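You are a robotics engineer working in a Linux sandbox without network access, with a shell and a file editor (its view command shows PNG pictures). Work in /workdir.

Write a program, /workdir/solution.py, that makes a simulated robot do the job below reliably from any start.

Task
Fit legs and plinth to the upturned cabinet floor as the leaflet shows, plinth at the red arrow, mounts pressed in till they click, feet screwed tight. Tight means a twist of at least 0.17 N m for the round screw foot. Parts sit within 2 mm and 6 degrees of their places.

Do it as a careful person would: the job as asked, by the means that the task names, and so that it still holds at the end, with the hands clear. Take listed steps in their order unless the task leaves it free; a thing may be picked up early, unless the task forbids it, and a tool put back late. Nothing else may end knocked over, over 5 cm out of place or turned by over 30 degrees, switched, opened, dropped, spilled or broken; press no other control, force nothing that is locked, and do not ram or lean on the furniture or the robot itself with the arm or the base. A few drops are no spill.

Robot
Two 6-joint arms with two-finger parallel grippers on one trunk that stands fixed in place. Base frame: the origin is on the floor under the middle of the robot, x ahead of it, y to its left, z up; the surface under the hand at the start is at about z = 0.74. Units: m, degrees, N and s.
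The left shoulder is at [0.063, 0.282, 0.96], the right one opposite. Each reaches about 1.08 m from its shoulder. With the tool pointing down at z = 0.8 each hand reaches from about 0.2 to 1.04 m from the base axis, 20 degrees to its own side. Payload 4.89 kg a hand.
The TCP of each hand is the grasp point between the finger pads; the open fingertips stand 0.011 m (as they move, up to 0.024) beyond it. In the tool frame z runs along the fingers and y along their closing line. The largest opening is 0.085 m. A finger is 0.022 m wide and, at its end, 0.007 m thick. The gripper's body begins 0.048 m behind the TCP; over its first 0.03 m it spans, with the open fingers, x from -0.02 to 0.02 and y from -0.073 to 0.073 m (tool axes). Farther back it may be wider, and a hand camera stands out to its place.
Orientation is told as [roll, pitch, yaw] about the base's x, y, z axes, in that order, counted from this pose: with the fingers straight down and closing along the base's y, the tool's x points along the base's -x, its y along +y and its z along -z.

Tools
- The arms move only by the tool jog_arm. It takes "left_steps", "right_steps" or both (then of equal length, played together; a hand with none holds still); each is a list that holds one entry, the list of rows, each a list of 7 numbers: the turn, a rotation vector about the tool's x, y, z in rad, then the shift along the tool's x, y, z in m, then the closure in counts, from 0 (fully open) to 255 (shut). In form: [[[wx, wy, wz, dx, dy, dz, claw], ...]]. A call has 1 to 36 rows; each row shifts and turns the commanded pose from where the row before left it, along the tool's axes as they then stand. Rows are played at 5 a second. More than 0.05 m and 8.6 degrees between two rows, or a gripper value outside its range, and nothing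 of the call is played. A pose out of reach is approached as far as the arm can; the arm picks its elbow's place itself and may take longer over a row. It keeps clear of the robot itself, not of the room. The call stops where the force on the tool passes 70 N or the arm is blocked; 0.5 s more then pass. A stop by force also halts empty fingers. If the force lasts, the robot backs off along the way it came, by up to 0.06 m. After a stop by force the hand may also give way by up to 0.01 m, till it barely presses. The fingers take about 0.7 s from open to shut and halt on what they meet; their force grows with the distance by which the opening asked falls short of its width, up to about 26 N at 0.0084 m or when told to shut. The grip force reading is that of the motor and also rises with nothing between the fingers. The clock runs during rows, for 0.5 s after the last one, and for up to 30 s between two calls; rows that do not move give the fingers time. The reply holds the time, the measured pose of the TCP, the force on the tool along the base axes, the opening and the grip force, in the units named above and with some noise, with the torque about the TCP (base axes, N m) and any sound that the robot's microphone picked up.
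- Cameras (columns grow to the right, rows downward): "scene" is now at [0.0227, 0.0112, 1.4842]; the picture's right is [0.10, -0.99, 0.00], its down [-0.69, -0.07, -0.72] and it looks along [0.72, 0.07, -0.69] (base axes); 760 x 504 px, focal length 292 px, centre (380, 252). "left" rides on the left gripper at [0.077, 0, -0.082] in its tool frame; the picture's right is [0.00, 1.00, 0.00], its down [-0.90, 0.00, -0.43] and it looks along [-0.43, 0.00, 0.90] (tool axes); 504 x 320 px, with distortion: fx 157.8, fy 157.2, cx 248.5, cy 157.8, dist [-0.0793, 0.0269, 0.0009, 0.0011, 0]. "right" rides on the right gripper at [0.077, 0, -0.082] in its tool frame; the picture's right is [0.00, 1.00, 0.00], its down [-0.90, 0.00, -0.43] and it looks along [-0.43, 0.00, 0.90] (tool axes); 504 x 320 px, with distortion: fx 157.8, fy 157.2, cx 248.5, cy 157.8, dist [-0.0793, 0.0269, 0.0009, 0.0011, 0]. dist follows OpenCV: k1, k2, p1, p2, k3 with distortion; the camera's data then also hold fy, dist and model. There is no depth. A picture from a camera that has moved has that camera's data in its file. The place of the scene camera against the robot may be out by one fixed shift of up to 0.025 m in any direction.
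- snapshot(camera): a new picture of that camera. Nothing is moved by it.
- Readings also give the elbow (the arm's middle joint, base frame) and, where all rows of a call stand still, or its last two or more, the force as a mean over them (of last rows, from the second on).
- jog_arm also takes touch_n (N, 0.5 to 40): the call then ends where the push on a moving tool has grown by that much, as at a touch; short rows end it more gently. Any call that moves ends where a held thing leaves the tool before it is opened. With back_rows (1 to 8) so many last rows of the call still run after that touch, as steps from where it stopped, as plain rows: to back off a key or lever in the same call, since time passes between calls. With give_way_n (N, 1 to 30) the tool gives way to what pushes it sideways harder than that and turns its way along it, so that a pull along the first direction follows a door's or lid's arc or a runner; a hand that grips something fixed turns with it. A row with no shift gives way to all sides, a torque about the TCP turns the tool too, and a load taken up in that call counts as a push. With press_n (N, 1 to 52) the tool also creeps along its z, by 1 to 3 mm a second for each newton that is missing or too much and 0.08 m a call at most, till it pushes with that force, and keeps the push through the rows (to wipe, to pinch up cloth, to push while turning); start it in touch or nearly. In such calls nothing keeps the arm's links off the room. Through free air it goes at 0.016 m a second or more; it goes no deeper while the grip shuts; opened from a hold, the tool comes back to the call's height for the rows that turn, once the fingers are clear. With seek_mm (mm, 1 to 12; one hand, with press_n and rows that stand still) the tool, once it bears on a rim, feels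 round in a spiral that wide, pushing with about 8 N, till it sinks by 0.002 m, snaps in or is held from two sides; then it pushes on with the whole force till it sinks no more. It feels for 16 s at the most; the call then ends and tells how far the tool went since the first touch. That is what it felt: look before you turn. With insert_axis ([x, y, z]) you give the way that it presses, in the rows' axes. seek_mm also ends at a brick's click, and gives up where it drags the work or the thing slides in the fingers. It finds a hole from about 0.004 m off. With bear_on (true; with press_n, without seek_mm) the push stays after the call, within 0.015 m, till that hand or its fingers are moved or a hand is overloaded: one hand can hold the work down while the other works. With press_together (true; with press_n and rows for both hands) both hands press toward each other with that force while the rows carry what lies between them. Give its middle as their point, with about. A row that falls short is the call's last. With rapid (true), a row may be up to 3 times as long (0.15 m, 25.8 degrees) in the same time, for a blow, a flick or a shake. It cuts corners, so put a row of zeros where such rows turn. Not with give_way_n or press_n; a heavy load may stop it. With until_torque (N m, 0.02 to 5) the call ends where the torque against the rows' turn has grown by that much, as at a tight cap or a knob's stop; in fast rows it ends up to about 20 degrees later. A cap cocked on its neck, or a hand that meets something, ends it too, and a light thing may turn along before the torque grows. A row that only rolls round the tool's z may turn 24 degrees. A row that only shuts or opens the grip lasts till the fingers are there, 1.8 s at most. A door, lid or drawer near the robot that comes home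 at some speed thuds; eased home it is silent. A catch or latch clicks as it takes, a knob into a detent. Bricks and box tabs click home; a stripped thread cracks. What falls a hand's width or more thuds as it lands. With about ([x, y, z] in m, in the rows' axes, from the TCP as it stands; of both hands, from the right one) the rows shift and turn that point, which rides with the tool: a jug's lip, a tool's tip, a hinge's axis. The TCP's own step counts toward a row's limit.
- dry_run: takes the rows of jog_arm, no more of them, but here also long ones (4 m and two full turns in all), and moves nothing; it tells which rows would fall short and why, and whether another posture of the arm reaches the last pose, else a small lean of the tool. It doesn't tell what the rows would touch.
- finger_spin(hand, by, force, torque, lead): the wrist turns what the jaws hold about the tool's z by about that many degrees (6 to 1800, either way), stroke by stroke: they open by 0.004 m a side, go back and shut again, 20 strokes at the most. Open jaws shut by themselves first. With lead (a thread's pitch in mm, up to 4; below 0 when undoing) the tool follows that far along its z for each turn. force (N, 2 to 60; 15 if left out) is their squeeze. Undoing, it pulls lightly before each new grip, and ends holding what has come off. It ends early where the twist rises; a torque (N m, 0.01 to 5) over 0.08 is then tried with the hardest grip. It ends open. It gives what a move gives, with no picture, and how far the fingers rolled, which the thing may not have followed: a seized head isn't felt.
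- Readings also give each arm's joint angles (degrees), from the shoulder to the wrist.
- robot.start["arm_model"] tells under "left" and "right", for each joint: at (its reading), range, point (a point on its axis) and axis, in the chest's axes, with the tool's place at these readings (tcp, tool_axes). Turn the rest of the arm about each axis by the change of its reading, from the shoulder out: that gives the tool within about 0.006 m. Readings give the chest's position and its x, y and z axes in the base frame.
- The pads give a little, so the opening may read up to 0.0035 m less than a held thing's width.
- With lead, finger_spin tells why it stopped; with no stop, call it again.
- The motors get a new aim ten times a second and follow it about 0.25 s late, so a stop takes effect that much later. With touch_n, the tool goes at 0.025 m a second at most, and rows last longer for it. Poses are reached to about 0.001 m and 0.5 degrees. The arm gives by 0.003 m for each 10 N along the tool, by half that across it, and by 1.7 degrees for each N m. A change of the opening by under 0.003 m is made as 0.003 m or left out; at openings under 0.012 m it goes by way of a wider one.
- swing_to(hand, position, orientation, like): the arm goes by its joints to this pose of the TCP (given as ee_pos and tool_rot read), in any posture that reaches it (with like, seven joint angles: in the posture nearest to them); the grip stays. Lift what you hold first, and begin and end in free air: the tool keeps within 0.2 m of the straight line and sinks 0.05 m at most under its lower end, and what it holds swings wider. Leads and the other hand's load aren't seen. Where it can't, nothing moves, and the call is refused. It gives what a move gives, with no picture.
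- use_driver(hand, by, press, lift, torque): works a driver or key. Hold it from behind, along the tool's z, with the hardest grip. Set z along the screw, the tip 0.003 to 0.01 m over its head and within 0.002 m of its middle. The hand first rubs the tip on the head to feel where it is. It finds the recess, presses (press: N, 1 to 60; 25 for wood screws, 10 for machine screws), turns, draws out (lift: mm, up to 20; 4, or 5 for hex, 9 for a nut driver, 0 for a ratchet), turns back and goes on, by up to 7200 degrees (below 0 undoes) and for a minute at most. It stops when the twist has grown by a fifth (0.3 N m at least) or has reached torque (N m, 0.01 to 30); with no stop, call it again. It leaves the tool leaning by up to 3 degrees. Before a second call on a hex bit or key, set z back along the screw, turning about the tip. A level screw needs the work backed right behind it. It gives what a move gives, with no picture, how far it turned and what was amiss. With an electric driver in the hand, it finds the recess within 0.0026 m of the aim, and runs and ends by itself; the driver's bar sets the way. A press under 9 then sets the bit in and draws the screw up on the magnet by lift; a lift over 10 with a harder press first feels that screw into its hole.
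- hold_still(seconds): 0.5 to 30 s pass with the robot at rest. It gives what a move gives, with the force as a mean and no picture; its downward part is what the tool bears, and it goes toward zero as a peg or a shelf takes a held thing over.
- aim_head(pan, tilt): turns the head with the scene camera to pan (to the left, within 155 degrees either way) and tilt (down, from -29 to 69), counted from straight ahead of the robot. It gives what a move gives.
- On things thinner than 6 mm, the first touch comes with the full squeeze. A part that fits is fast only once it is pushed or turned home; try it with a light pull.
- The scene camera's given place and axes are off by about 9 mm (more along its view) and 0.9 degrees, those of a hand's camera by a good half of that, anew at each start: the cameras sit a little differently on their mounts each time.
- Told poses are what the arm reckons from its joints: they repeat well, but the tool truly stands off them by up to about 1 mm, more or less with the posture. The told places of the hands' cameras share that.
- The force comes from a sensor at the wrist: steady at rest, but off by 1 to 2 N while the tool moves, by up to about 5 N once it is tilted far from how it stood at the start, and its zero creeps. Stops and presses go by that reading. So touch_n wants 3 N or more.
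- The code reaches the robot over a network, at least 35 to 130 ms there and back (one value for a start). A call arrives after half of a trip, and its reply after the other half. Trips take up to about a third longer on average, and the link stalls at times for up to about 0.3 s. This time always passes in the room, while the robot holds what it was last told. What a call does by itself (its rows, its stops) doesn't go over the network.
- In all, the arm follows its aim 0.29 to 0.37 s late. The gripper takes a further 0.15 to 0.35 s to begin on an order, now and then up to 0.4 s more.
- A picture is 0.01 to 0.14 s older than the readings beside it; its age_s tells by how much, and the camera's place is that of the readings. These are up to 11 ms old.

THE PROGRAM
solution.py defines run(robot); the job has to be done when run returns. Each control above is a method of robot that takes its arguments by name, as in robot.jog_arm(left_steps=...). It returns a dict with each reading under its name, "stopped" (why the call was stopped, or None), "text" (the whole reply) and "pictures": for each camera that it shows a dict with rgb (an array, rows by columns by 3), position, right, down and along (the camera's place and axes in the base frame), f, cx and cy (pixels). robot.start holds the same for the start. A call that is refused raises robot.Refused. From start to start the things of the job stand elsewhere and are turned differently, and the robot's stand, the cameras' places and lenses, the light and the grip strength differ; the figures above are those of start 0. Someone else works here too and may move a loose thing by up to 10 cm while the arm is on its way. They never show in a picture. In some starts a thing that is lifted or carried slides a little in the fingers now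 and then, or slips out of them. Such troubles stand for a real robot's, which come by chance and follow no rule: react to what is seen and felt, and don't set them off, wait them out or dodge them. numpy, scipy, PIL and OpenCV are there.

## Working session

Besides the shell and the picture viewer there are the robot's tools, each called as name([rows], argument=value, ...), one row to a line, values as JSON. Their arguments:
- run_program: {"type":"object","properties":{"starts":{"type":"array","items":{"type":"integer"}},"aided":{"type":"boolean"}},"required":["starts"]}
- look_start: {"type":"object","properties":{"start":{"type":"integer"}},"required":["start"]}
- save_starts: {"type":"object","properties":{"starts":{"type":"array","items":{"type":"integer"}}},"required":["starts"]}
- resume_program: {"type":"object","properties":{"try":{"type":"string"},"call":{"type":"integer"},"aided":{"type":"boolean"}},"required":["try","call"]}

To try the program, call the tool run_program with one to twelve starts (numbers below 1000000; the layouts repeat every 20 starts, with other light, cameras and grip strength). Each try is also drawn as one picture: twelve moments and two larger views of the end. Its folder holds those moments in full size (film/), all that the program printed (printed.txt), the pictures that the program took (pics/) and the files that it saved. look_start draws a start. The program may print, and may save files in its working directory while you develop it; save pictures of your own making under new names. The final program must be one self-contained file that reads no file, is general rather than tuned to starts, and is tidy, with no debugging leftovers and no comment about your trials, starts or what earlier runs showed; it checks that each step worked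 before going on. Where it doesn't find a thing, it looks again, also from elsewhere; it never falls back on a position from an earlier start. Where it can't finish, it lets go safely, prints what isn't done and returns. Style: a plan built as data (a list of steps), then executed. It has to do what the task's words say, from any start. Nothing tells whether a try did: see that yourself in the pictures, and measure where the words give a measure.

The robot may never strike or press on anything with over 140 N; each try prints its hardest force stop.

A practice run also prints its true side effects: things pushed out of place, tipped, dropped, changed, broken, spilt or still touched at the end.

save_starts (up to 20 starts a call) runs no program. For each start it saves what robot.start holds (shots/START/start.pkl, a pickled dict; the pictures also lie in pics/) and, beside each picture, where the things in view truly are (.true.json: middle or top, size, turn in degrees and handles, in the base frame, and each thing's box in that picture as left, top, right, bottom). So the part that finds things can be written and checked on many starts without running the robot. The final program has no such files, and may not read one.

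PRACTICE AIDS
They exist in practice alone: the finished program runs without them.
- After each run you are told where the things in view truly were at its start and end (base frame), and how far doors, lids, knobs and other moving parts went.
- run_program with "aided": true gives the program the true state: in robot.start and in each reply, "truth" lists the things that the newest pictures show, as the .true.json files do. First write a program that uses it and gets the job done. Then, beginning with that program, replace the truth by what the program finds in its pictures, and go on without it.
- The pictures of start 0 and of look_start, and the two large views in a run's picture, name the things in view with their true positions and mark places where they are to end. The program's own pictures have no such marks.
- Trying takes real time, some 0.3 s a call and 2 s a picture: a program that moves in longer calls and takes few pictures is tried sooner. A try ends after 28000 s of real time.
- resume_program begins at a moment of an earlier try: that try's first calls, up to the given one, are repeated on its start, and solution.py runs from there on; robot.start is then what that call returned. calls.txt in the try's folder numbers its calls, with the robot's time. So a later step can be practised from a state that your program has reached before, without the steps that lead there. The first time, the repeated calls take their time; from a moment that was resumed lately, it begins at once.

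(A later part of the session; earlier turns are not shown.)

```bash
cd /workdir && cat dev/m4_arm.py dev/m5_bench.py
```

```text
# -------------------------------------------------------------------- arms

OPEN = 0.085
EMPTY = 0.007
CAMERA = np.array([0.077, 0, -0.082])
DOWN = np.diag([-1.0, 1, -1, 1])


@functools.lru_cache(None)
def hand_balls(gap):
    """Balls (x, y, z, radius) in the tool frame that fill the fingers, the gripper and its camera."""
    half, tip = gap / 2 / MM, fingertip(gap) / MM
    finger = [(x, half + 3.5, tip - z, 3.5) for x in (-7.8, -2.6, 2.6, 7.8) for z in (3.2, 8, 13, 18)]
    finger += [(x, half + 6.5, tip - z, 6.5) for x in (-5.5, 5.5) for z in (24, 32)]
    finger += [(x, half + 15, tip - 44, 13) for x in (-4, 4)]
    finger += [(x, (half + 15) * (1 - f) + 45 * f, (tip - 44) * (1 - f) - 80 * f, 16) for x in (-4, 4) for f in (0.4, 0.9)]
    finger += [(-7, 18, -63, 15), (7, 18, -63, 15), (0, 22, -95, 32), (88, 12, -102, 23), (-45, 12, -98, 19), (-45, 12, -122, 19)]
    balls = np.vstack([finger, np.multiply(finger, (1, -1, 1, 1)), [
        (0, 0, -68, 20), (0, 0, -100, 39), (0, 0, -135, 42), (0, 0, -175, 45),
        (58, 0, -120, 18)]])
    return balls * MM


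class Balls:
    """An obstacle made of balls."""

    def __init__(self, middles, radii):
        self.middles, self.radii = middles, radii
        self.bounds = (middles - radii[:, None]).min(0), (middles + radii[:, None]).max(0)

    def distance(self, points):
        return (cdist(points, self.middles) - self.radii).min(1)


def rotations(axis, angles):
    return Rotation.from_rotvec(np.outer(angles, axis)).as_matrix()


def swing(axis, a, b):
    """The angles about an axis from directions a to directions b."""
    return np.arctan2(np.cross(a, b) @ axis, (a * b).sum(-1) - (a @ axis) * (b @ axis))


class Arm:
    """One arm: its kinematics, its readings, its plain moves and its camera."""

    def __init__(self, robot, side):
        self.robot, self.side, self.sign = robot, side, 1 if side == "left" else -1
        model, chest, joints = robot.start["arm_model"][side], robot.start["chest position"], [0, 1, 3, 4, 5, 6]
        self.at, self.limits = np.radians(model["at"])[joints], np.radians(model["range"])[joints]
        self.limits += np.radians([(5, -5), (5, -5), (8, -12), (8, -8), (200, -20), (4, -4)])
        self.points, self.axes = np.add(model["point"], chest)[joints], unit(np.array(model["axis"])[joints])
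        self.rest = np.eye(4)
        self.rest[:3, :3] = Rotation.from_matrix(np.transpose(model["tool_axes"])).as_matrix()
        self.rest[:3, 3] = np.add(model["tcp"], chest)
        self.hand_length = (self.rest[:3, 3] - self.points[4]) @ self.rest[:3, 2]
        self.offset, self.white, self.bias = np.zeros(6), np.ones(3), np.zeros(3)
        self.claw, self.heard = 0, ""
        self.part = self.grip = self.lost_at = None
        self.read(robot.start)
        self.aim = self.pose

    def forward(self, q):
        """Tool poses for rows of joint angles, with the places of the joints."""
        R, t, joints = np.eye(3)[None], np.zeros((len(q), 3)), []
        for point, axis, angles in zip(self.points, self.axes, (q - self.at).T):
            joints.append(R @ point + t)
            R = R @ rotations(axis, angles)
            t = joints[-1] - R @ point
        tools = np.tile(np.eye(4), (len(q), 1, 1))
        tools[:, :3, :3], tools[:, :3, 3] = R, t
        return tools @ self.rest, np.stack(joints, 1)

    def inverse(self, tools):
        """Joint angles for tool poses, in the posture of the start, and which of the poses are within reach."""
        P, A, (x0, _, z0, tcp) = self.points, self.axes, self.rest[:3].T

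        def undo(axis, angles, *vectors):
            return [(rotations(axis, -angles) @ v[..., None])[..., 0] for v in vectors]

        def flat(v):
            return v - np.multiply.outer(v @ A[1], A[1])

        wrist0 = tcp - self.hand_length * z0
        x, z, wrist = tools[:, :3, 0], tools[:, :3, 2], tools[:, :3, 3] - self.hand_length * tools[:, :3, 2] - P[0]
        aside = (wrist0 - P[0]) @ A[1]
        ahead = np.sqrt(np.maximum(norm(wrist[:, :2], axis=1) ** 2 - aside ** 2, 0))
        pan = swing(A[0], np.outer(ahead, unit(flat(wrist0 - P[0]) * (1, 1, 0))) + aside * A[1], wrist)
        x, z, wrist = undo(A[0], pan, x, z, wrist)
        link = unit(np.cross(A[1], z)) * np.sign(np.cross(A[1], z0) @ A[4])
        span = flat(wrist + P[0] - (wrist0 - P[4]) @ A[4] * link - P[1])
        upper, fore = flat(P[2] - P[1]), flat(P[3] - P[2])
        cosine = ((span ** 2).sum(1) - upper @ upper - fore @ fore) / (2 * norm(upper) * norm(fore))
        elbow = np.sign(swing(A[1], upper, fore)) * np.arccos(np.clip(cosine, -1, 1)) - swing(A[1], upper, fore)
        lift = swing(A[1], upper + rotations(A[1], elbow) @ fore, span)
        pitch = swing(A[1], A[4], link)
        x, z = undo(A[1], pitch, x, z)
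        yaw = swing(A[4], z0, z)
        roll = swing(A[5], x0, *undo(A[4], yaw, x))
        q = self.at + np.column_stack([pan, lift, elbow * (A[2] @ A[1]), (pitch - lift - elbow) * (A[3] @ A[1]), yaw, roll])
        middle = self.limits.mean(1)
        q = (q - middle + np.pi) % (2 * np.pi) + middle - np.pi
        return q, ((q > self.limits[:, 0]) & (q < self.limits[:, 1])).all(1)

    def reaches(self, tool):
        return self.inverse(tool[None])[1][0]

    def balls(self, q, gaps, loaded=False):
        """For rows of joint angles: the middles of balls that fill the hand, wrist and forearm, and their radii.

        With loaded, points on the part that the hand holds come along.
        """
        tools, joints = self.forward(q)
        hand = np.array([hand_balls(round(gap, 3)) for gap in np.broadcast_to(gaps, len(q))])
        if loaded and self.part:
            load = apply(self.grip, self.part.shape.points[::len(self.part.shape.points) // 90 + 1])
            hand = np.concatenate([hand, np.tile(np.pad(load, ((0, 0), (0, 1))), (len(q), 1, 1))], 1)
        wrist = tools[:, :3, 3] - self.hand_length * tools[:, :3, 2]
        links = [a + (b - a) * f for a, b, fractions in (
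            (wrist, joints[:, 4], (0, 0.5, 1, 1.15)), (joints[:, 4], joints[:, 3], (0.4, 0.8, 1.1)),
            (joints[:, 3], joints[:, 2], (0.15, 0.3, 0.45, 0.6))) for f in fractions]
        middles = hand[..., :3] @ tools[:, :3, :3].transpose(0, 2, 1) + tools[:, None, :3, 3]
        return np.concatenate([middles, np.stack(links, 1)], 1), np.r_[hand[0, :, 3], np.full(len(links), 0.058)]

    def body(self):
        """The arm as it stands, with what it holds."""
        middles, radii = self.balls(self.inverse(self.pose[None])[0], self.gap, True)
        return Balls(middles[0], radii)

    def read(self, reply):
        def value(name):
            return np.array(reply[f"{self.side}_{name}"], float)

        turned = twist(Rotation.from_euler("xyz", value("tool_rot"), True).as_rotvec())
        self.pose = placed(turned @ DOWN, value("ee_pos") - self.bias)
        self.force, self.torque, self.gap = value("contact_force"), value("torque"), float(value("finger_gap"))
        self.heard += str(reply.get("heard", ""))
        return reply

    def play(self, poses, **options):
        """Moves the tool through poses that lie a row apart; returns why it was stopped, if it was."""
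        steps = [inv(a) @ b for a, b in zip([self.aim, *poses], poses)]
        rows = [[*map(float, rotvec_of(step)), *map(float, step[:3, 3]), self.claw] for step in steps]
        for first in range(0, len(rows), 36):
            reply = self.read(self.robot.jog_arm(**{f"{self.side}_steps": [rows[first:first + 36]]}, **options))
            self.aim = self.pose if reply["stopped"] or "press_n" in options else poses[min(first + 36, len(rows)) - 1]
            if self.part and (self.gap < EMPTY or "left the tool" in str(reply["stopped"])):
                self.settle(1.5)
                raise Trouble(f"something fell from the {self.part.shape.name}")
            if reply["stopped"]:
                return reply["stopped"]
        return None

    def line(self, goal, stride=0.02, **options):
        """Moves the tool straight to a pose, by at most stride in a row."""
        distance, degrees = apart(self.aim, goal)
        count = int(max(distance / stride, degrees / 5)) + 1
        return self.play([between(self.aim, goal, (k + 1) / count) for k in range(count)], **options)

    def push(self, way, force, stride=5 * MM):
        """Shifts the tool until it meets that force; returns how far it fell short."""
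        goal = shift(*way) @ self.aim
        return (goal - self.pose)[:3, 3] @ unit(way) if self.line(goal, stride, touch_n=force) else 0.0

    def trim(self, goal, tolerance=0.3 * MM):
        """Brings the tool to within tolerance (and as many degrees as mm) of a pose close by, in free air."""
        for _ in range(4):
            if apart(self.pose, self.aim)[0] > 2 * MM:
                self.settle()
            distance, degrees = apart(self.pose, goal)
            if max(distance, degrees * MM) < tolerance:
                return
            self.aim = self.pose
            if self.line(goal, 5 * MM, touch_n=9):
                break
        if apart(self.pose, goal)[0] > tolerance + 2 * MM:
            raise Trouble("the arm did not get to its place")

    def turning_pace(self):
        """The degrees in a row by which the tool can be turned about an upright line."""
        return 18 if angle(self.aim[:3, 2], -UP) < 4 else 8

    def twist(self, axis):
        """The torque on the tool about the upright line through that point."""
        return (self.torque + np.cross(self.pose[:3, 3] - axis, self.force))[2]

    def settle(self, seconds=0.5):
        """Takes readings at rest, and notes where a part was lost."""
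        self.read(self.robot.hold_still(seconds=seconds))
        if self.part and self.gap < EMPTY:
            name, self.part, self.lost_at = self.part.shape.name, None, self.pose[:3, 3]
            raise Trouble(f"the {name} slipped out of the fingers")

    def fingers(self, gap):
        """Opens the fingers to about that gap, letting go, or shuts them for a gap of 0."""
        self.claw, self.part = int(np.interp(gap, (0, OPEN), (255, 0))), None
        self.play([self.aim])

    def look(self, holder=None, error=None):
        """A view from the hand's camera; with a holder, it is set in the tool frame of that arm."""
        (holder or self).settle()
        picture = self.robot.snapshot(camera=self.side)["pictures"][self.side]
        hands = [(shift(*self.bias) @ arm.pose, arm.gap) for arm in {self, holder or self}]
        frame = (inv(holder.pose) if holder else np.eye(4)) @ shift(*-self.bias)
        return View(picture, self.offset, self.white, hands, frame, error)

# ------------------------------------------------------------------- bench

SAFE_Z = TABLE_Z + 0.115
STANDOFF = 0.055
SIGHT = np.array([-0.14, 0, 0.99])
DETOURS = [(0, 0), (0.03, 0.006), (0.06, 0.015), (0.1, 0.03), (0.14, 0.05), (0.12, 0.15), (0.24, 0.2)]


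class Bench:
    """What is known to stand on the bench, and the ways that the arms can take among it."""

    def __init__(self, arms, floor):
        self.arms, self.floor = arms, Part(FLOOR, floor)
        self.boards = [Part(LEAFLET, shift(floor[0, 3] + 0.17, floor[1, 3], TABLE_Z))]
        self.loose, self.fitted = [], []

    def things(self, but=None):
        return [p for p in (self.floor, *self.boards, *self.loose, *self.fitted) if p is not but]

    def other(self, arm):
        return next(a for a in self.arms if a is not arm)

    def move_floor(self, pose):
        move = pose @ inv(self.floor.pose)
        for part in (self.floor, *self.fitted):
            part.pose = move @ part.pose

    def clearance(self, middles, radii, obstacles):
        """For each row of balls, its least gap to the table and the obstacles; 0.03 stands for plenty."""
        radii = np.broadcast_to(radii, middles.shape[:2])
        gaps = np.minimum(middles[..., 2] - TABLE_Z, 0.72 - abs(middles[..., 1] - self.floor.pose[1, 3])) - radii
        for obstacle in obstacles:
            low, high = obstacle.bounds
            near = np.maximum(low - middles, middles - high).max(2) - radii < 0.03
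            if near.any():
                gaps[near] = np.minimum(gaps[near], obstacle.distance(middles[near]) - radii[near])
        return np.minimum(gaps.min(1), 0.03)

    def effort(self, arm, tools, gaps, rise=0.0, but=None):
        """What it costs to work at each of these tool poses, coming in along the fingers or down from rise above.

        Leaning and scant room cost; a pose that cannot be had costs infinity.
        """
        lean = np.degrees(np.arccos(np.clip(-tools[:, 2, 2], -1, 1)))
        gaps, room = np.broadcast_to(gaps, len(tools)), np.where(lean < 66, 0.03, -1)
        stations = [tools, backed(tools, STANDOFF / 3), backed(tools, STANDOFF)]
        stations += [lifted(tools, rise / 2), lifted(tools, rise)] if rise else []
        for station in stations:
            live = np.flatnonzero(room > -MM)
            if len(live):
                q, reached = arm.inverse(station[live])
                room[live[~reached]], live = -1, live[reached]
            if len(live):
                room[live] = np.minimum(room[live], self.clearance(*arm.balls(q[reached], gaps[live]), self.things(but)))
        return np.where(room > -MM, (lean / 30) ** 2 + (np.maximum(4 - room / MM, 0) / 2.2) ** 2, np.inf)

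    def route(self, arm, goal):
        """Tool poses, a row apart, that lead to the goal clear of everything, and the arm's lowest point at each.

        Where it can, the way crosses the bench above SAFE_Z.
        """
        def via(tool, up, inward):
            return shift(*(UP * up + unit((arm.points[0] - tool[:3, 3]) * (1, 1, 0)) * inward)) @ tool

        obstacles, stride, fallback = [*self.things(), self.other(arm).body()], 0.03 if arm.part else 0.045, None
        for first, second in sorted(itertools.product(DETOURS, DETOURS), key=lambda d: np.sum(d)):
            corners, reached = arm.inverse(np.array([arm.aim, via(arm.aim, *first), via(goal, *second), goal]))
            if not (reached[3] and (reached[1] or not any(first)) and reached[2]):
                continue
            fine = np.vstack([np.linspace(a, b, 60) for a, b in zip(corners, corners[1:])])
            tools = arm.forward(fine)[0]
            steps = np.array([apart(a, b) for a, b in zip(tools, tools[1:])])
            rows = np.r_[0, np.cumsum((steps / (stride, 7.5)).max(1) + 1e-9)]
            marks = np.linspace(0, rows[-1], 3 * int(rows[-1] + 1) + 1)
            q = np.column_stack([np.interp(marks, rows, angles) for angles in fine.T])
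            tools, (middles, radii) = arm.forward(q)[0], arm.balls(q, arm.gap, True)
            room, low = self.clearance(middles, radii, obstacles), (middles[..., 2] - radii).min(1)
            away = np.array([tools[:, :3, 3] - tools[k, :3, 3] for k in (0, -1)])
            needed = np.minimum((room[[0, -1], None] - 2 * MM + 0.05 * norm(away, axis=2)).min(0), 0.016)
            if (room >= needed).all():
                way = list(tools[3::3]), low[3::3]
                if (low[norm(away[..., :2], axis=2).min(0) > 0.03] > SAFE_Z).all():
                    return way
                fallback = way if fallback is None or (low < SAFE_Z).sum() < 3 * (fallback[1] < SAFE_Z).sum() else fallback
        return fallback

    def travel(self, arm, goal, tolerance=3 * MM):
        """Takes the tool to a pose; the last of the way down among the parts is felt out."""
        found = self.route(arm, goal)
        if not found:
            raise Trouble("no free way for the arm")
        poses, low = found
        high = max((k + 1 for k, z in enumerate(low) if z > SAFE_Z - 0.02), default=0)
        for leg, options in ((poses[:high], {}), (poses[high:], {"touch_n": 9})):
            if leg:
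                if stopped := arm.play(leg, **options):
                    raise Trouble(f"the arm did not get through: {stopped}")
                arm.trim(leg[-1], tolerance)

    def park(self, arm):
        home = shift(0.45, self.floor.pose[1, 3] + 0.48 * arm.sign, 1.05) @ DOWN
        if apart(arm.aim, home)[0] > 0.02:
            self.travel(arm, home)

    def engage(self, arm):
        """Makes room for an arm."""
        self.park(self.other(arm))

    def look_at(self, arm, point, yaw, pitch, distance):
        """A list with the view of a point from about that side, empty if the hand cannot get there."""
        for lean, more in itertools.product(range(0, 45, 5), (0, 0.04)):
            tool = turn("y", -lean) @ turn("z", yaw * arm.sign) @ turn("y", pitch) @ DOWN
            tool = placed(tool, point - tool[:3, :3] @ (CAMERA + SIGHT * (distance + more)))
            q, reached = arm.inverse(np.array([tool, shift(0.01) @ tool]))
            if (reached.all() and tool[2, 3] > SAFE_Z + 0.015
                    and self.clearance(*arm.balls(q[:1], arm.gap), self.things())[0] > 0.02 and self.route(arm, tool)):
                self.travel(arm, tool, 10 * MM)
                return [arm.look()]
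        return []
```

```bash
cd /workdir && cat dev/m6_grasps.py dev/m8_plan.py dev/build.py dev/debug.py
```

```text
# ------------------------------------------------------------------ grasps

SPARE = 0.011
PITCHES = [*range(-180, 180, 15), -22, -7, 7, 22]
X, Y, Z = np.eye(3)


class Grasps:
    """The ways to hold a shape: tool poses in its frame, with the width held and a cost for a poor hold.

    A pinch gives the middle between the pads, their closing line, the width, how far the fingertips may reach
    past the middle (all in mm) and a cost; the hand may come from any side about the closing line.
    """

    def __init__(self, shape, pinches):
        rows = []
        for middle, closing, width, depths, cost in pinches:
            along = Y if abs(closing[2]) > 0.5 else -Z
            frame = np.eye(4)
            frame[:3] = np.column_stack([np.cross(closing, along), closing, along, np.multiply(middle, MM)])
            for pitch, depth in itertools.product(PITCHES, depths):
                tool = frame @ turn("y", pitch) @ shift(z=depth * MM - fingertip(width * MM))
                shut, wide = hand_balls(width * MM + 2 * MM), hand_balls(width * MM + SPARE)
                balls = np.vstack([shut, wide, wide - (0, 0, 0.015, 0), wide - (0, 0, 0.03, 0)])
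                if (shape.distance(apply(tool, balls[:, :3])) - balls[:, 3]).min() > 0.9 * MM:
                    rows.append((tool, width * MM, cost + 0.06 * (max(depths) - depth)))
        self.tools, self.widths, self.costs = map(np.array, zip(*rows))


GRASPS = {shape: Grasps(shape, pinches) for shape, pinches in {
    MOUNT: [*[((0, 0, z), turn("z", yaw)[:3, 0], 42.8, (5, 9), cost + abs(yaw) / 300)
              for z, cost in ((15, 0), (19, 0.4)) for yaw in (-60, -30, 0, 30, 60)],
            ((0, 0, 2), X, 55.6, (9,), 0.8), ((0, 0, 2), Y, 45.8, (9,), 0.8)],
    LEG: [((0, 0, 48), X, 27.8, (6, 11, 16, 22), 0), ((0, 0, 36), X, 27.8, (6, 10), 0.3),
          ((0, 0, 11), X, 33.4, (7, 12), 0.5), ((0, 0, -12), X, 24, (6, 10), 0.8)],
    CATCH: [*[((0, 0, 8), s * X, 38.6, (1, 5), 0) for s in (1, -1)],
            *[((0, -10, 8), s * Y, 58.7, (1, 5), 0.6) for s in (1, -1)]],
    FOOT: [((0, 0, 6), X, 50.8, (3, 7, 12), 0), ((0, 0, -15), X, 17.2, (6, 10), 0.5)],
    PLINTH: [((0, 0, 42), s * Y, 16, (8, 14), 0) for s in (1, -1)],
    VENT: [*[((x, 0, 30), Y, 21.8, (6, 11, 16), abs(x) / 50) for x in (-30, 0, 30)],
           *[((x, 0, 19), s * Z, 50, (4, 8), 0.5) for x in (-42, -20, 0, 20, 42) for s in (1, -1)]],
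}.items()}

Options = collections.namedtuple("Options", "costs tools gaps")


def best_of(costs, tools, gaps):
    """For each grasp (last axis of costs), the cheapest of its variants."""
    best = costs.argmin(0), np.arange(costs.shape[1])
    return Options(costs[best], tools[best], np.broadcast_to(gaps, costs.shape)[best])


def pick_options(bench, arm, part):
    """For each grasp, the best way to take the part by it; the hand leans sideways only where it has to."""
    grasps, found = GRASPS[part.shape], []
    level = np.array(part.shape.alike(part.pose)[::2 if part.shape is FOOT else 1])[:, None] @ grasps.tools
    for lean in (0, 5, -5, 10, -10, 16, -16):
        tools = level @ shift(z=0.015) @ turn("x", lean) @ shift(z=-0.015)
        gaps = np.broadcast_to(np.minimum(grasps.widths + SPARE + abs(lean) * 0.6 * MM, OPEN), tools.shape[:2])
        costs = bench.effort(arm, tools.reshape(-1, 4, 4), gaps.ravel(), 0.04, part).reshape(gaps.shape)
        found.append((costs + abs(lean) / 5 + np.abs(tools[..., 0, 0] + 1) * 0.03, tools, gaps))
        if lean <= 0 and min(f[0].min() for f in found) < 2.5:
            break
    return best_of(*map(np.concatenate, zip(*found)))


def strokes(arm, tools, costs):
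    """For tool poses in steps of 10 degrees round a foot (first axis): how far the hand can screw on from each."""
    q = arm.inverse(tools.reshape(-1, 4, 4))[0].reshape(*costs.shape, 6)
    free = np.isfinite(costs) & np.roll(np.isfinite(costs), 1, 0) & (np.abs(q - np.roll(q, 1, 0)).max(-1) < 0.5)
    return 10 * np.array([np.roll(free[::-1], k + 1, 0).argmin(0) for k in range(len(free))])


def place_options(bench, arm, part, seat, rise, grasps, widths):
    """For each grasp, the best way to bring a part down on its seat by it; a foot wants room for long strokes."""
    tools = np.array(part.shape.alike(seat))[:, None] @ grasps
    gaps = np.broadcast_to(np.minimum(widths + SPARE, OPEN), tools.shape[:2])
    costs = bench.effort(arm, tools.reshape(-1, 4, 4), gaps.ravel(), rise, part).reshape(gaps.shape)
    if part.shape is FOOT:
        lengths = strokes(arm, tools, costs)
        costs = np.where(lengths >= 40, costs + 150 / (lengths + 1), np.inf)
    return best_of(costs + np.abs(tools[..., 0, 0] + 1) * 0.03, tools, gaps)


def hands_room(first, second):
    """The gap between two hands, each given as (tool pose, width held), as either opens and draws back."""
    def hand(tool, width, moving):
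        wide = hand_balls(round(min(width + SPARE, OPEN), 3))
        balls = np.vstack([wide - (0, 0, back, 0) for back in (0, 0.015, 0.035)]) if moving else hand_balls(round(width, 3))
        return Balls(apply(tool, balls[:, :3]), balls[:, 3])

    pairs = ((hand(*first, True), hand(*second, False)), (hand(*second, True), hand(*first, False)))
    return min((still.distance(moving.middles) - moving.radii).min() for moving, still in pairs)


def meeting(bench, giver, given, taker, taken):
    """A pose in which one hand can take a part from the other, or None; the holds are (tool pose, width)."""
    a, b = given[0][:3, 2], taken[0][:3, 2]
    across = unit(a - b)
    down = unit(np.cross(np.cross(across, a + b + 0.01 * given[0][:3, 0]), across))
    level = np.eye(4)
    level[:3, :3] = np.cross(across, down) * giver.sign, -across * giver.sign, -down
    turns = [turn("z", yaw) @ turn("x", roll) @ turn("y", spin) @ level
             for yaw, roll, spin in itertools.product((-25, 0, 25), (-20, 0, 20), range(-180, 180, 20))]
    x, y = bench.floor.pose[:2, 3]
    spots = [shift(x + dx, y / 2, SAFE_Z + dz) for dx, dz in itertools.product((-0.07, 0), (0.03, 0.07, 0.12))]
    poses = (np.array(spots)[:, None] @ turns).reshape(-1, 4, 4)
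    costs = 12 * poses[:, 2, 3]
    for arm, (tool, _) in ((giver, given), (taker, taken)):
        costs += (poses @ tool)[:, 2, 2] + sum(np.where(arm.inverse(backed(poses @ tool, back))[1], 0, np.inf)
                                               for back in (-0.01, STANDOFF + 0.01))
    for k in np.argsort(costs)[:min(np.isfinite(costs).sum(), 25)]:
        bodies = [arm.balls(arm.inverse(np.array([backed(poses[k] @ tool, back) for back in (0, STANDOFF)]))[0], width)
                  for arm, (tool, width) in ((giver, given), (taker, taken))]
        wrists = [Balls(middles[0, -11:], radii[-11:]) for middles, radii in bodies]
        if all(bench.clearance(*body, [*bench.things(), wrist]).min() > 0.02 for body, wrist in zip(bodies, wrists[::-1])):
            return poses[k]
    return None


def passing(bench, shape, giver, holds, hold_costs, taker, take_costs):
    """The cheapest way to pass a part on: (which of the giver's holds, the taker's grasp, the part's pose) or None."""
    grasps = GRASPS[shape]
    costs = np.add.outer(hold_costs, take_costs + grasps.costs)
    for k in np.argsort(costs, axis=None)[:min(np.isfinite(costs).sum(), 2500)]:
        i, j = np.unravel_index(k, costs.shape)
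        taken = grasps.tools[j], grasps.widths[j]
        if angle(holds[i][0][:3, 2], taken[0][:3, 2]) > 55 and hands_room(holds[i], taken) > 3.5 * MM:
            pose = meeting(bench, giver, holds[i], taker, taken)
            if pose is not None:
                return i, j, pose
    return None



def lookouts(bench, holder, watcher):
    """Yields the poses of half a turn in which the holder shows its part, with a pose from which the watcher sees it.

    The two hands lean toward each other, so that the part stands against the white floor.
    """
    depth, distance = apply(holder.grip, holder.part.shape.middle)[2], 0.14 + holder.part.shape.radius
    sight = turn("y", -np.degrees(np.arctan2(SIGHT[0], SIGHT[2]))) @ shift(*-CAMERA)
    sites = itertools.product((0.14, 0.17, 0.2, 0.24, 0.28, 0.33), (0, 0.05, 0.1, 0.15), (50, 60, 40), (0, 20, -20), (0, 180))
    for height, near, lean, yaw, side in sorted(sites, key=lambda s: s[0] + s[1] / 2 + (abs(s[2] - 50) + abs(s[3]) / 2) / 600):
        site = (shift(*bench.floor.pose[:3, 3]) @ shift(-near, 0, height) @ turn("z", yaw + 90 * holder.sign)
                @ shift(-min(height / np.tan(np.radians(lean)), 0.13)) @ turn("y", lean) @ DOWN)
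        shows = np.array([site @ turn("z", side + roll) @ shift(z=-depth) for roll in range(-90, 91, 15)])
        q, reached = holder.inverse(shows)
        if not reached.all() or np.abs(np.diff(q, axis=0)).max() > 0.5:
            continue
        middles, radii = holder.balls(q, holder.gap, True)
        if (middles[..., 2] - radii).min() < SAFE_Z + 5 * MM or bench.clearance(middles, radii, bench.things()).min() < 0.02:
            continue
        swept = Balls(middles.reshape(-1, 3), np.tile(radii, len(q)))
        posts = np.array([site @ shift(distance) @ turn("y", -90) @ turn("z", spin) @ sight for spin in range(0, 360, 45)])
        q, reached = watcher.inverse(posts)
        room = bench.clearance(*watcher.balls(q, watcher.gap), [*bench.things(), swept])
        if (fine := reached & (room > 0.025)).any():
            yield list(shows), posts[fine][posts[fine, 0, 0].argmin()]

# -------------------------------------------------------------------- plan

# A step fits parts of one shape to seats (mm, in the floor's frame). The part meets its host entry mm above the
# seat and is pushed down with force N. It may have pegs to feel for their holes with, have to click, have to be
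# screwed down the last thread mm, have to pass the catches wide mm farther out, or have play to be taken out (exact).
Step = collections.namedtuple("Step", "shape seats host entry force feel click thread wide exact", defaults=(0,) * 5)

PLAN = [
    Step(MOUNT, [(x, y, 1.2) for x, y in SITES], FLOOR, entry=11, force=38, feel=True, click=True),
    Step(LEG, [(x, y, 27.3) for x, y in SITES], MOUNT, entry=19, force=12, feel=True),
    Step(CATCH, [(x, y, 49.6) for x, y in SITES[:2]], LEG, entry=39, force=8),
    Step(FOOT, [(x, y, 89.3) for x, y in SITES], LEG, entry=23, force=10, feel=True, thread=12),
    Step(PLINTH, [(0, -126, 0)], FLOOR, entry=22, force=12, wide=3.5, exact=True),
    Step(VENT, [(0, -126, 54)], PLINTH, entry=50, force=12, exact=True),
]

# How far (mm and degrees) a host may stand off its place.
SLACK = {FLOOR: (2, 2, 0.1, 0.05, 0.05, 0.5), MOUNT: (1.5, 1.5, 0.2, 0.2, 0.2, 1.5), LEG: (1.5, 1.5, 0.2, 1, 1, 2),
         PLINTH: (2, 2, 0.2, 0.5, 0.5, 0.5)}


def run(robot):
    job, todo = Job(robot, PLAN), [(step, list(step.seats)) for step in PLAN]
    try:
        job.persist(job.take_stock)
        for step, seats in todo:
            while seats:
                seats.remove(job.persist(job.fit, step, seats))
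                print(f"{step.shape.name} fitted")
    except Trouble as trouble:
        print(f"stopped: {trouble}; not fitted:", ", ".join(f"{len(seats)} x {step.shape.name}" for step, seats in todo if seats))
    if job.bench:
        try:
            job.persist(job.stand_back)
        except Trouble:
            print("the hands could not be taken clear")
import glob,sys,re,os
src=''.join(open(f).read().strip('\n')+'\n\n\n' for f in sorted(glob.glob('/workdir/dev/m[0-9]_*.py'))).rstrip('\n')+'\n'
if sys.argv[1]=='debug':
    src+='\nRESUME, LIMIT = %r, %s\n'%(('/workdir/runs/'+sys.argv[2]) if len(sys.argv)>2 else None, sys.argv[3] if len(sys.argv)>3 else 99)+open('/workdir/dev/debug.py').read().replace('#EXPERIMENT',open(os.environ['EXP']).read() if 'EXP' in os.environ else '')
open('/workdir/solution.py','w').write(src); compile(src,'solution.py','exec'); print(src.count('\n'),'lines')

# ======================= development hooks (not part of the final program)
import pickle, time, traceback, sys, warnings; warnings.simplefilter('ignore')
from PIL import Image
np.set_printoptions(suppress=True, linewidth=200, precision=1)
LOG = open('log.txt', 'w', buffering=1); STATE = dict(calls=0, t=0, truth=[], depth=0, pic=0, last={})
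def log(*a): print('%4d %6.1f' % (STATE['calls'], STATE['t']), '  ' * STATE['depth'], *a, file=LOG)
def pp(T): return '%s %s' % (np.round(T[:3, 3] * 1e3, 1), np.round(Rotation.from_matrix(T[:3, :3]).as_euler('xyz', degrees=True), 1))
class Spy:
    def __init__(s, robot): s.r = robot; s.start = robot.start; s.Refused = robot.Refused; s.last = robot.start
    def __getattr__(s, name):
        def f(**k):
            STATE['calls'] += 1
            rep = getattr(s.r, name)(**k); STATE['t'] = rep.get('t', STATE['t'])
            if name == 'snapshot':
                STATE['truth'] = rep.get('truth', [])
            s.last = rep
            extra = [l for l in rep['text'].split('\n') if not l.startswith(('left_', 'right_', 't:', 'chest', 'head ', 'left joints', 'right joints'))]
            extra = [l for l in extra if 'as much as was asked' not in l and 'torque grew' not in l]
            if name != 'snapshot' and extra: log('>>', name, {a: b for a, b in k.items() if 'steps' not in a}, extra)
            return rep
        return f
def crop(view, parts, tag, w=130, size=390):
    c = np.round(view.project(parts[0].middle)); w = 260 if parts[0].shape in (PLINTH, FLOOR) else 180 if parts[0].shape is VENT else w; sc = size / w
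    if parts[0].shape in (PLINTH, FLOOR): c = np.clip(c, (130, 130), (374, 190))
    x0, y0 = c - w / 2
    im = cv2.warpAffine(view.picture['rgb'], np.array([[sc, 0, -x0 * sc], [0, sc, -y0 * sc]], float), (size, size), flags=cv2.INTER_CUBIC)
    im = (255 * (im / 255.) ** .75).astype(np.uint8)
    for p, col in zip(parts, ((255, 0, 255), (0, 255, 255))):
        e = visible(p.shape, p.pose, view, [q for q in parts if q is not p])[0]
        for q in (view.project(apply(p.pose, p.shape.points[e])) - (x0, y0)) * sc: cv2.circle(im, (int(round(q[0])), int(round(q[1]))), 1, col, -1)
    im = im[::-1, ::-1].copy(); cv2.putText(im, '%d %s' % (STATE['calls'], tag), (3, 16), 0, .55, (255, 255, 0), 2)
    return im
def shot(views, parts, tag, w=130):
    Image.fromarray(np.hstack([crop(v, parts, tag, w) for v in views])).save('dbg_%04d_%s.jpg' % (STATE['calls'], tag.split()[0]), quality=88)
def true_of(part):
    T = [t for t in STATE['truth'] if t['name'].endswith(part.shape.name)]
    if not T: return ''
    t = min(T, key=lambda t: norm(part.middle - t['centre']))
    return 'err %s tilt %.1f/%s yaw %.0f/%s' % ((part.middle - t['centre']) * 1e3, angle(part.pose[:3, 2], UP), t.get('tilt'), heading(part.pose), t.get('yaw'))
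def hook(cls, name, before=None, after=None):
    f = getattr(cls, name)
    def g(self, *a, **k):
        ctx = before(self, *a, **k) if before else None
        STATE['depth'] += 1
        try: r = f(self, *a, **k)
        except Trouble as e:
            if not getattr(e, 'told', 0): log('!!', name, e); e.told = 1
            raise
        finally: STATE['depth'] -= 1
        if after: after(self, r, ctx, *a, **k)
        return r
    setattr(cls, name, g)
_match, _look = match, Arm.look
def match(shape, pose, views, others=()):
    s = _match(shape, pose, views, others); STATE['last'] = dict(part=Part(shape, pose, s), views=views); return s
def look(self, *a):
    v = STATE['view'] = _look(self, *a); v.call = STATE['calls']; v.side = self.side; v.truth = STATE['truth']; return v
Arm.look = look
def dump(job):
    S = dict(arms=[{k: v for k, v in vars(a).items() if k not in ('robot', 'part')} | dict(held=a.part and (a.part.shape.name, a.part.score)) for a in job.arms],
             floor=job.bench.floor.pose, boards=[(p.shape.name if p.shape is LEAFLET else TRAYS.index(p.shape), p.pose) for p in job.bench.boards],
             loose=[(p.shape.name, p.pose, p.score) for p in job.bench.loose], fitted=[(p.shape.name, p.pose) for p in job.bench.fitted], t=STATE['t'])
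    pickle.dump(S, open('state_%04d.pkl' % STATE['calls'], 'wb'))
def restore(robot, path):
    S = pickle.load(open(path, 'rb')); SH = {s.shape.name: s.shape for s in PLAN} | dict(leaflet=LEAFLET) | dict(enumerate(TRAYS))
    _init, Arm.__init__ = Arm.__init__, lambda *a: None
    job = Job(robot, PLAN); Arm.__init__ = _init
    for a, d in zip(job.arms, S['arms']):
        a.lost_at = None; vars(a).update(d); a.robot = robot; a.part = d['held'] and Part(SH[d['held'][0]], np.eye(4), d['held'][1])
        if a.bias.ndim == 2: a.bias = (a.bias @ S['floor'] - S['floor'])[:3, 3]
    b = job.bench = Bench(job.arms, S['floor']); b.boards = [Part(SH[n], p) for n, p in S['boards']]
    b.loose = [Part(SH[n], p, s) for n, p, s in S['loose']]; b.fitted = [Part(SH[n], p) for n, p in S['fitted']]
    STATE['calls'] = int(path[-8:-4]); return job
def record(**k):
    with open('rec.pkl', 'ab') as f: pickle.dump(dict(call=STATE['calls'], truth=STATE['truth'], **k), f)
def meta(v): return dict(hands=v.hands, frame=v.frame, told=v.told, pose=v.pose, white=v.white, call=v.call, side=v.side, shared=v.error is not None, truth=v.truth)
def things(job, but=None): return [(TRAYS.index(p.shape) if p.shape in TRAYS else p.shape.name, p.pose) for p in job.bench.things(but)]
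def fmt(a): return 'F %s T %s gap %.1f' % (a.force, np.array2string(a.torque, precision=2), a.gap * 1e3)
def gauged(s, r, c, arm):
    L = STATE['last']; sh = arm.part.shape
    log('gauge %.2f' % L['part'].score, pp(placed(arm.grip @ inv(c), apply(arm.grip, sh.middle) - apply(c, sh.middle))), 'bias', L['views'][1].error * 1e3, 'gap %.1f' % (arm.gap * 1e3), 'z %.0f' % (arm.pose[2, 3] * 1e3), true_of(Part(sh, shift(*arm.bias) @ arm.pose @ arm.grip)))
    shot(L['views'], [L['part']], 'gauge', 110); record(kind='gauge', shape=sh.name, nominal=c, grip=arm.grip, views=[meta(v) for v in L['views']], tool=shift(*arm.bias) @ arm.pose)
def sighted(s, r, c, arm, step, goal):
    L = STATE['last']; held = Part(step.shape, arm.pose @ arm.grip)
    log('seat %.2f' % L['part'].score, 'floor', (r[0] - goal)[:3, 3] * 1e3, '%.1f' % heading(r[0] @ inv(goal)), 'host', (r[1] - r[0])[:3, 3] * 1e3, '%.1f' % heading(r[1] @ inv(r[0])), 'tool', arm.side, pp(arm.pose @ DOWN), true_of(Part(step.shape, shift(*arm.bias) @ held.pose)))
    shot([STATE['view']], [L['part'], held], 'seat'); record(kind='seat', shape=step.shape.name, view=meta(STATE['view']), goal=r[0], target=r[1], held=held.pose, things=things(s), floor=c)
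hook(Job, 'fit', lambda s, step, seats: (dump(s), log('FIT', step.shape.name, len(seats), 'setbacks', s.setbacks)))
hook(Job, 'update', None, lambda s, r, c, regions: log('update', [(p.shape.name, round(float(p.score), 2), *map(int, p.middle[:2] * 1e3)) for p in s.bench.loose], 'missing', [m.name for m in s.missing()]))
hook(Job, 'take_stock', None, lambda s, r, c: log('stock', pp(s.bench.floor.pose), [(a.bias * 1e3, a.offset[:3] * 1e3) for a in s.arms], [(round(float(p.score), 2), pp(p.pose)) for p in s.bench.boards]))
hook(Job, 'choose', None, lambda s, r, c, *a: log('choose', r[2].side, pp(r[0].pose), '%.2f' % r[0].score, r[1]))
hook(Job, 'inspect', lambda s, arm, part: part.pose, lambda s, r, c, arm, part: (log('inspect %.2f' % part.score, pp(part.pose), 'moved %.1f' % (norm(apply(c, part.shape.middle) - part.middle) * 1e3), true_of(part)), shot(r, [part], 'inspect'), record(kind='inspect', shape=part.shape.name, before=c, after=part.pose, views=[meta(v) for v in r], things=things(s, part))))
hook(Job, 'best_grasp', None, lambda s, r, c, arm, part, *a: log('grasp', pp(GRASPS[part.shape].tools[r[0]] @ DOWN), 'tool', pp(r[1] @ DOWN), 'gap %.0f' % (r[2] * 1e3)))
hook(Job, 'take', lambda s, arm, tool, w: log('take, last match %.2f' % STATE['last']['part'].score, true_of(STATE['last']['part'])), lambda s, r, c, arm, tool, w: log('took', pp(inv(tool) @ arm.pose), fmt(arm), 'want %.1f' % (w * 1e3)))
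hook(Job, 'gauge', lambda s, arm: arm.grip, gauged)
hook(Job, 'sight_seat', lambda s, *a: s.bench.floor.pose, sighted)
hook(Arm, 'push', None, lambda a, r, c, way, force, *x: (r or a.part and 'target' in STATE) and log('push', way * 1e3, force, 'short %.1f' % (r * 1e3), fmt(a), pp(inv(STATE['target']) @ a.pose @ a.grip) if a.part and 'target' in STATE else ''))
def confirmed(s, r, c, step, arm, part, seat):
    L = STATE['last']; log('confirm %.2f' % L['part'].score, len(L['views']), pp(inv(placed(part.pose, s.seat_pose(seat)[:3, 3])) @ L['part'].pose), true_of(Part(part.shape, shift(*arm.bias) @ L['part'].pose))); shot(L['views'], [L['part']], 'confirm')
hook(Job, 'confirm', None, confirmed)
hook(Job, 'stroke', lambda s, arm, *a: (arm.force, STATE.update(tw=[])), lambda s, r, c, arm, at, span, free: log('stroke', arm.side, 'span %d free %.0f turned %.0f' % (span, free, r), 'F0', c[0], fmt(arm), 'twist %.2f' % _twist(arm, s.placed.part.middle), 'lean %.0f' % angle(arm.pose[:3, 2], -UP), ' '.join('%.2f' % t for t in STATE['tw'])))
_twist = Arm.twist
hook(Arm, 'twist', None, lambda a, r, c, *x: STATE['tw'].append(r))
hook(Job, 'follow_floor', lambda s, *a: s.bench.floor.pose, lambda s, r, c, views, rough: (not r or len(views) > 1 or s.placed) and log('follow', r, len(views), '%.2f' % STATE['last']['part'].score, pp(placed(s.bench.floor.pose @ inv(c), (s.bench.floor.pose - c)[:3, 3]))))
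for _n in ('hand_over', 'put_down', 'recover', 'search', 'survey', 'screw', 'press_mounts', 'true_up'):
    if hasattr(Job, _n): hook(Job, _n, lambda s, *a, _n=_n: log(_n.upper()))
_best_fit = best_fit
def best_fit(shape, poses, views, others=(), slack=(9, 9, 9, 20, 20, 20)):
    r = _best_fit(shape, poses, views, others, slack); STATE['last'] = dict(part=r, views=views)
    if shape is PLINTH and slack[4] == 0.1:
        f = next((t for t in STATE['truth'] if 'floor' in t['name']), None)
        log('plinth %.2f' % r.score, len(views), pp(inv(poses[0]) @ r.pose), 'middle', (apply(inv(poses[0]) @ r.pose, PLINTH.middle) - PLINTH.middle) * 1e3,
            'truth', f and [(t['name'][-6:], apply(inv(shift(*f['centre']) @ turn('z', f['yaw'])), np.array(t['centre'])) * 1e3, t['tilt']) for t in STATE['truth'] if t['name'].endswith(('plinth', 'vent'))])
        record(kind='true', shape='plinth', nominal=poses[0], seen=r.pose, views=[meta(v) for v in views], things=[(TRAYS.index(p.shape) if p.shape in TRAYS else p.shape.name, p.pose) for p in others])
    return r
_settle = Arm.settle
def settle(a, *x):
    _settle(a, *x); STATE['rest'] = (STATE.get('rest', [0]) + [a.force[2]])[-2:]
Arm.settle = settle
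hook(Job, 'fetch', None, lambda s, r, c, step, seats: log('load %s %.2f' % (step.shape.name, STATE['rest'][0] - STATE['rest'][1])))
hook(Bench, 'travel'); hook(Job, 'carry');
#EXPERIMENT
hook(Job, 'insert', lambda s, arm, step, target: STATE.update(target=target), lambda s, r, c, *a: (log('inserted'), STATE.pop('target')))
_run = run
def run(robot):
    t0 = time.time(); robot = Spy(robot)
    try:
        if RESUME:
            job = restore(robot, RESUME); n = 0
            for step in PLAN:
                seats = [s for s in step.seats if not any(p.shape is step.shape and norm((p.pose - job.seat_pose(s))[:3, 3]) < .01 for p in job.bench.fitted)]
                while seats and n < LIMIT:
                    seats.remove(job.persist(job.fit, step, seats)); print(step.shape.name, 'fitted'); n += 1
            job.stand_back()
        else: _run(robot)
    except Exception: log(traceback.format_exc()); print(traceback.format_exc()[-700:])
    log('END wall %.0f' % (time.time() - t0))
```

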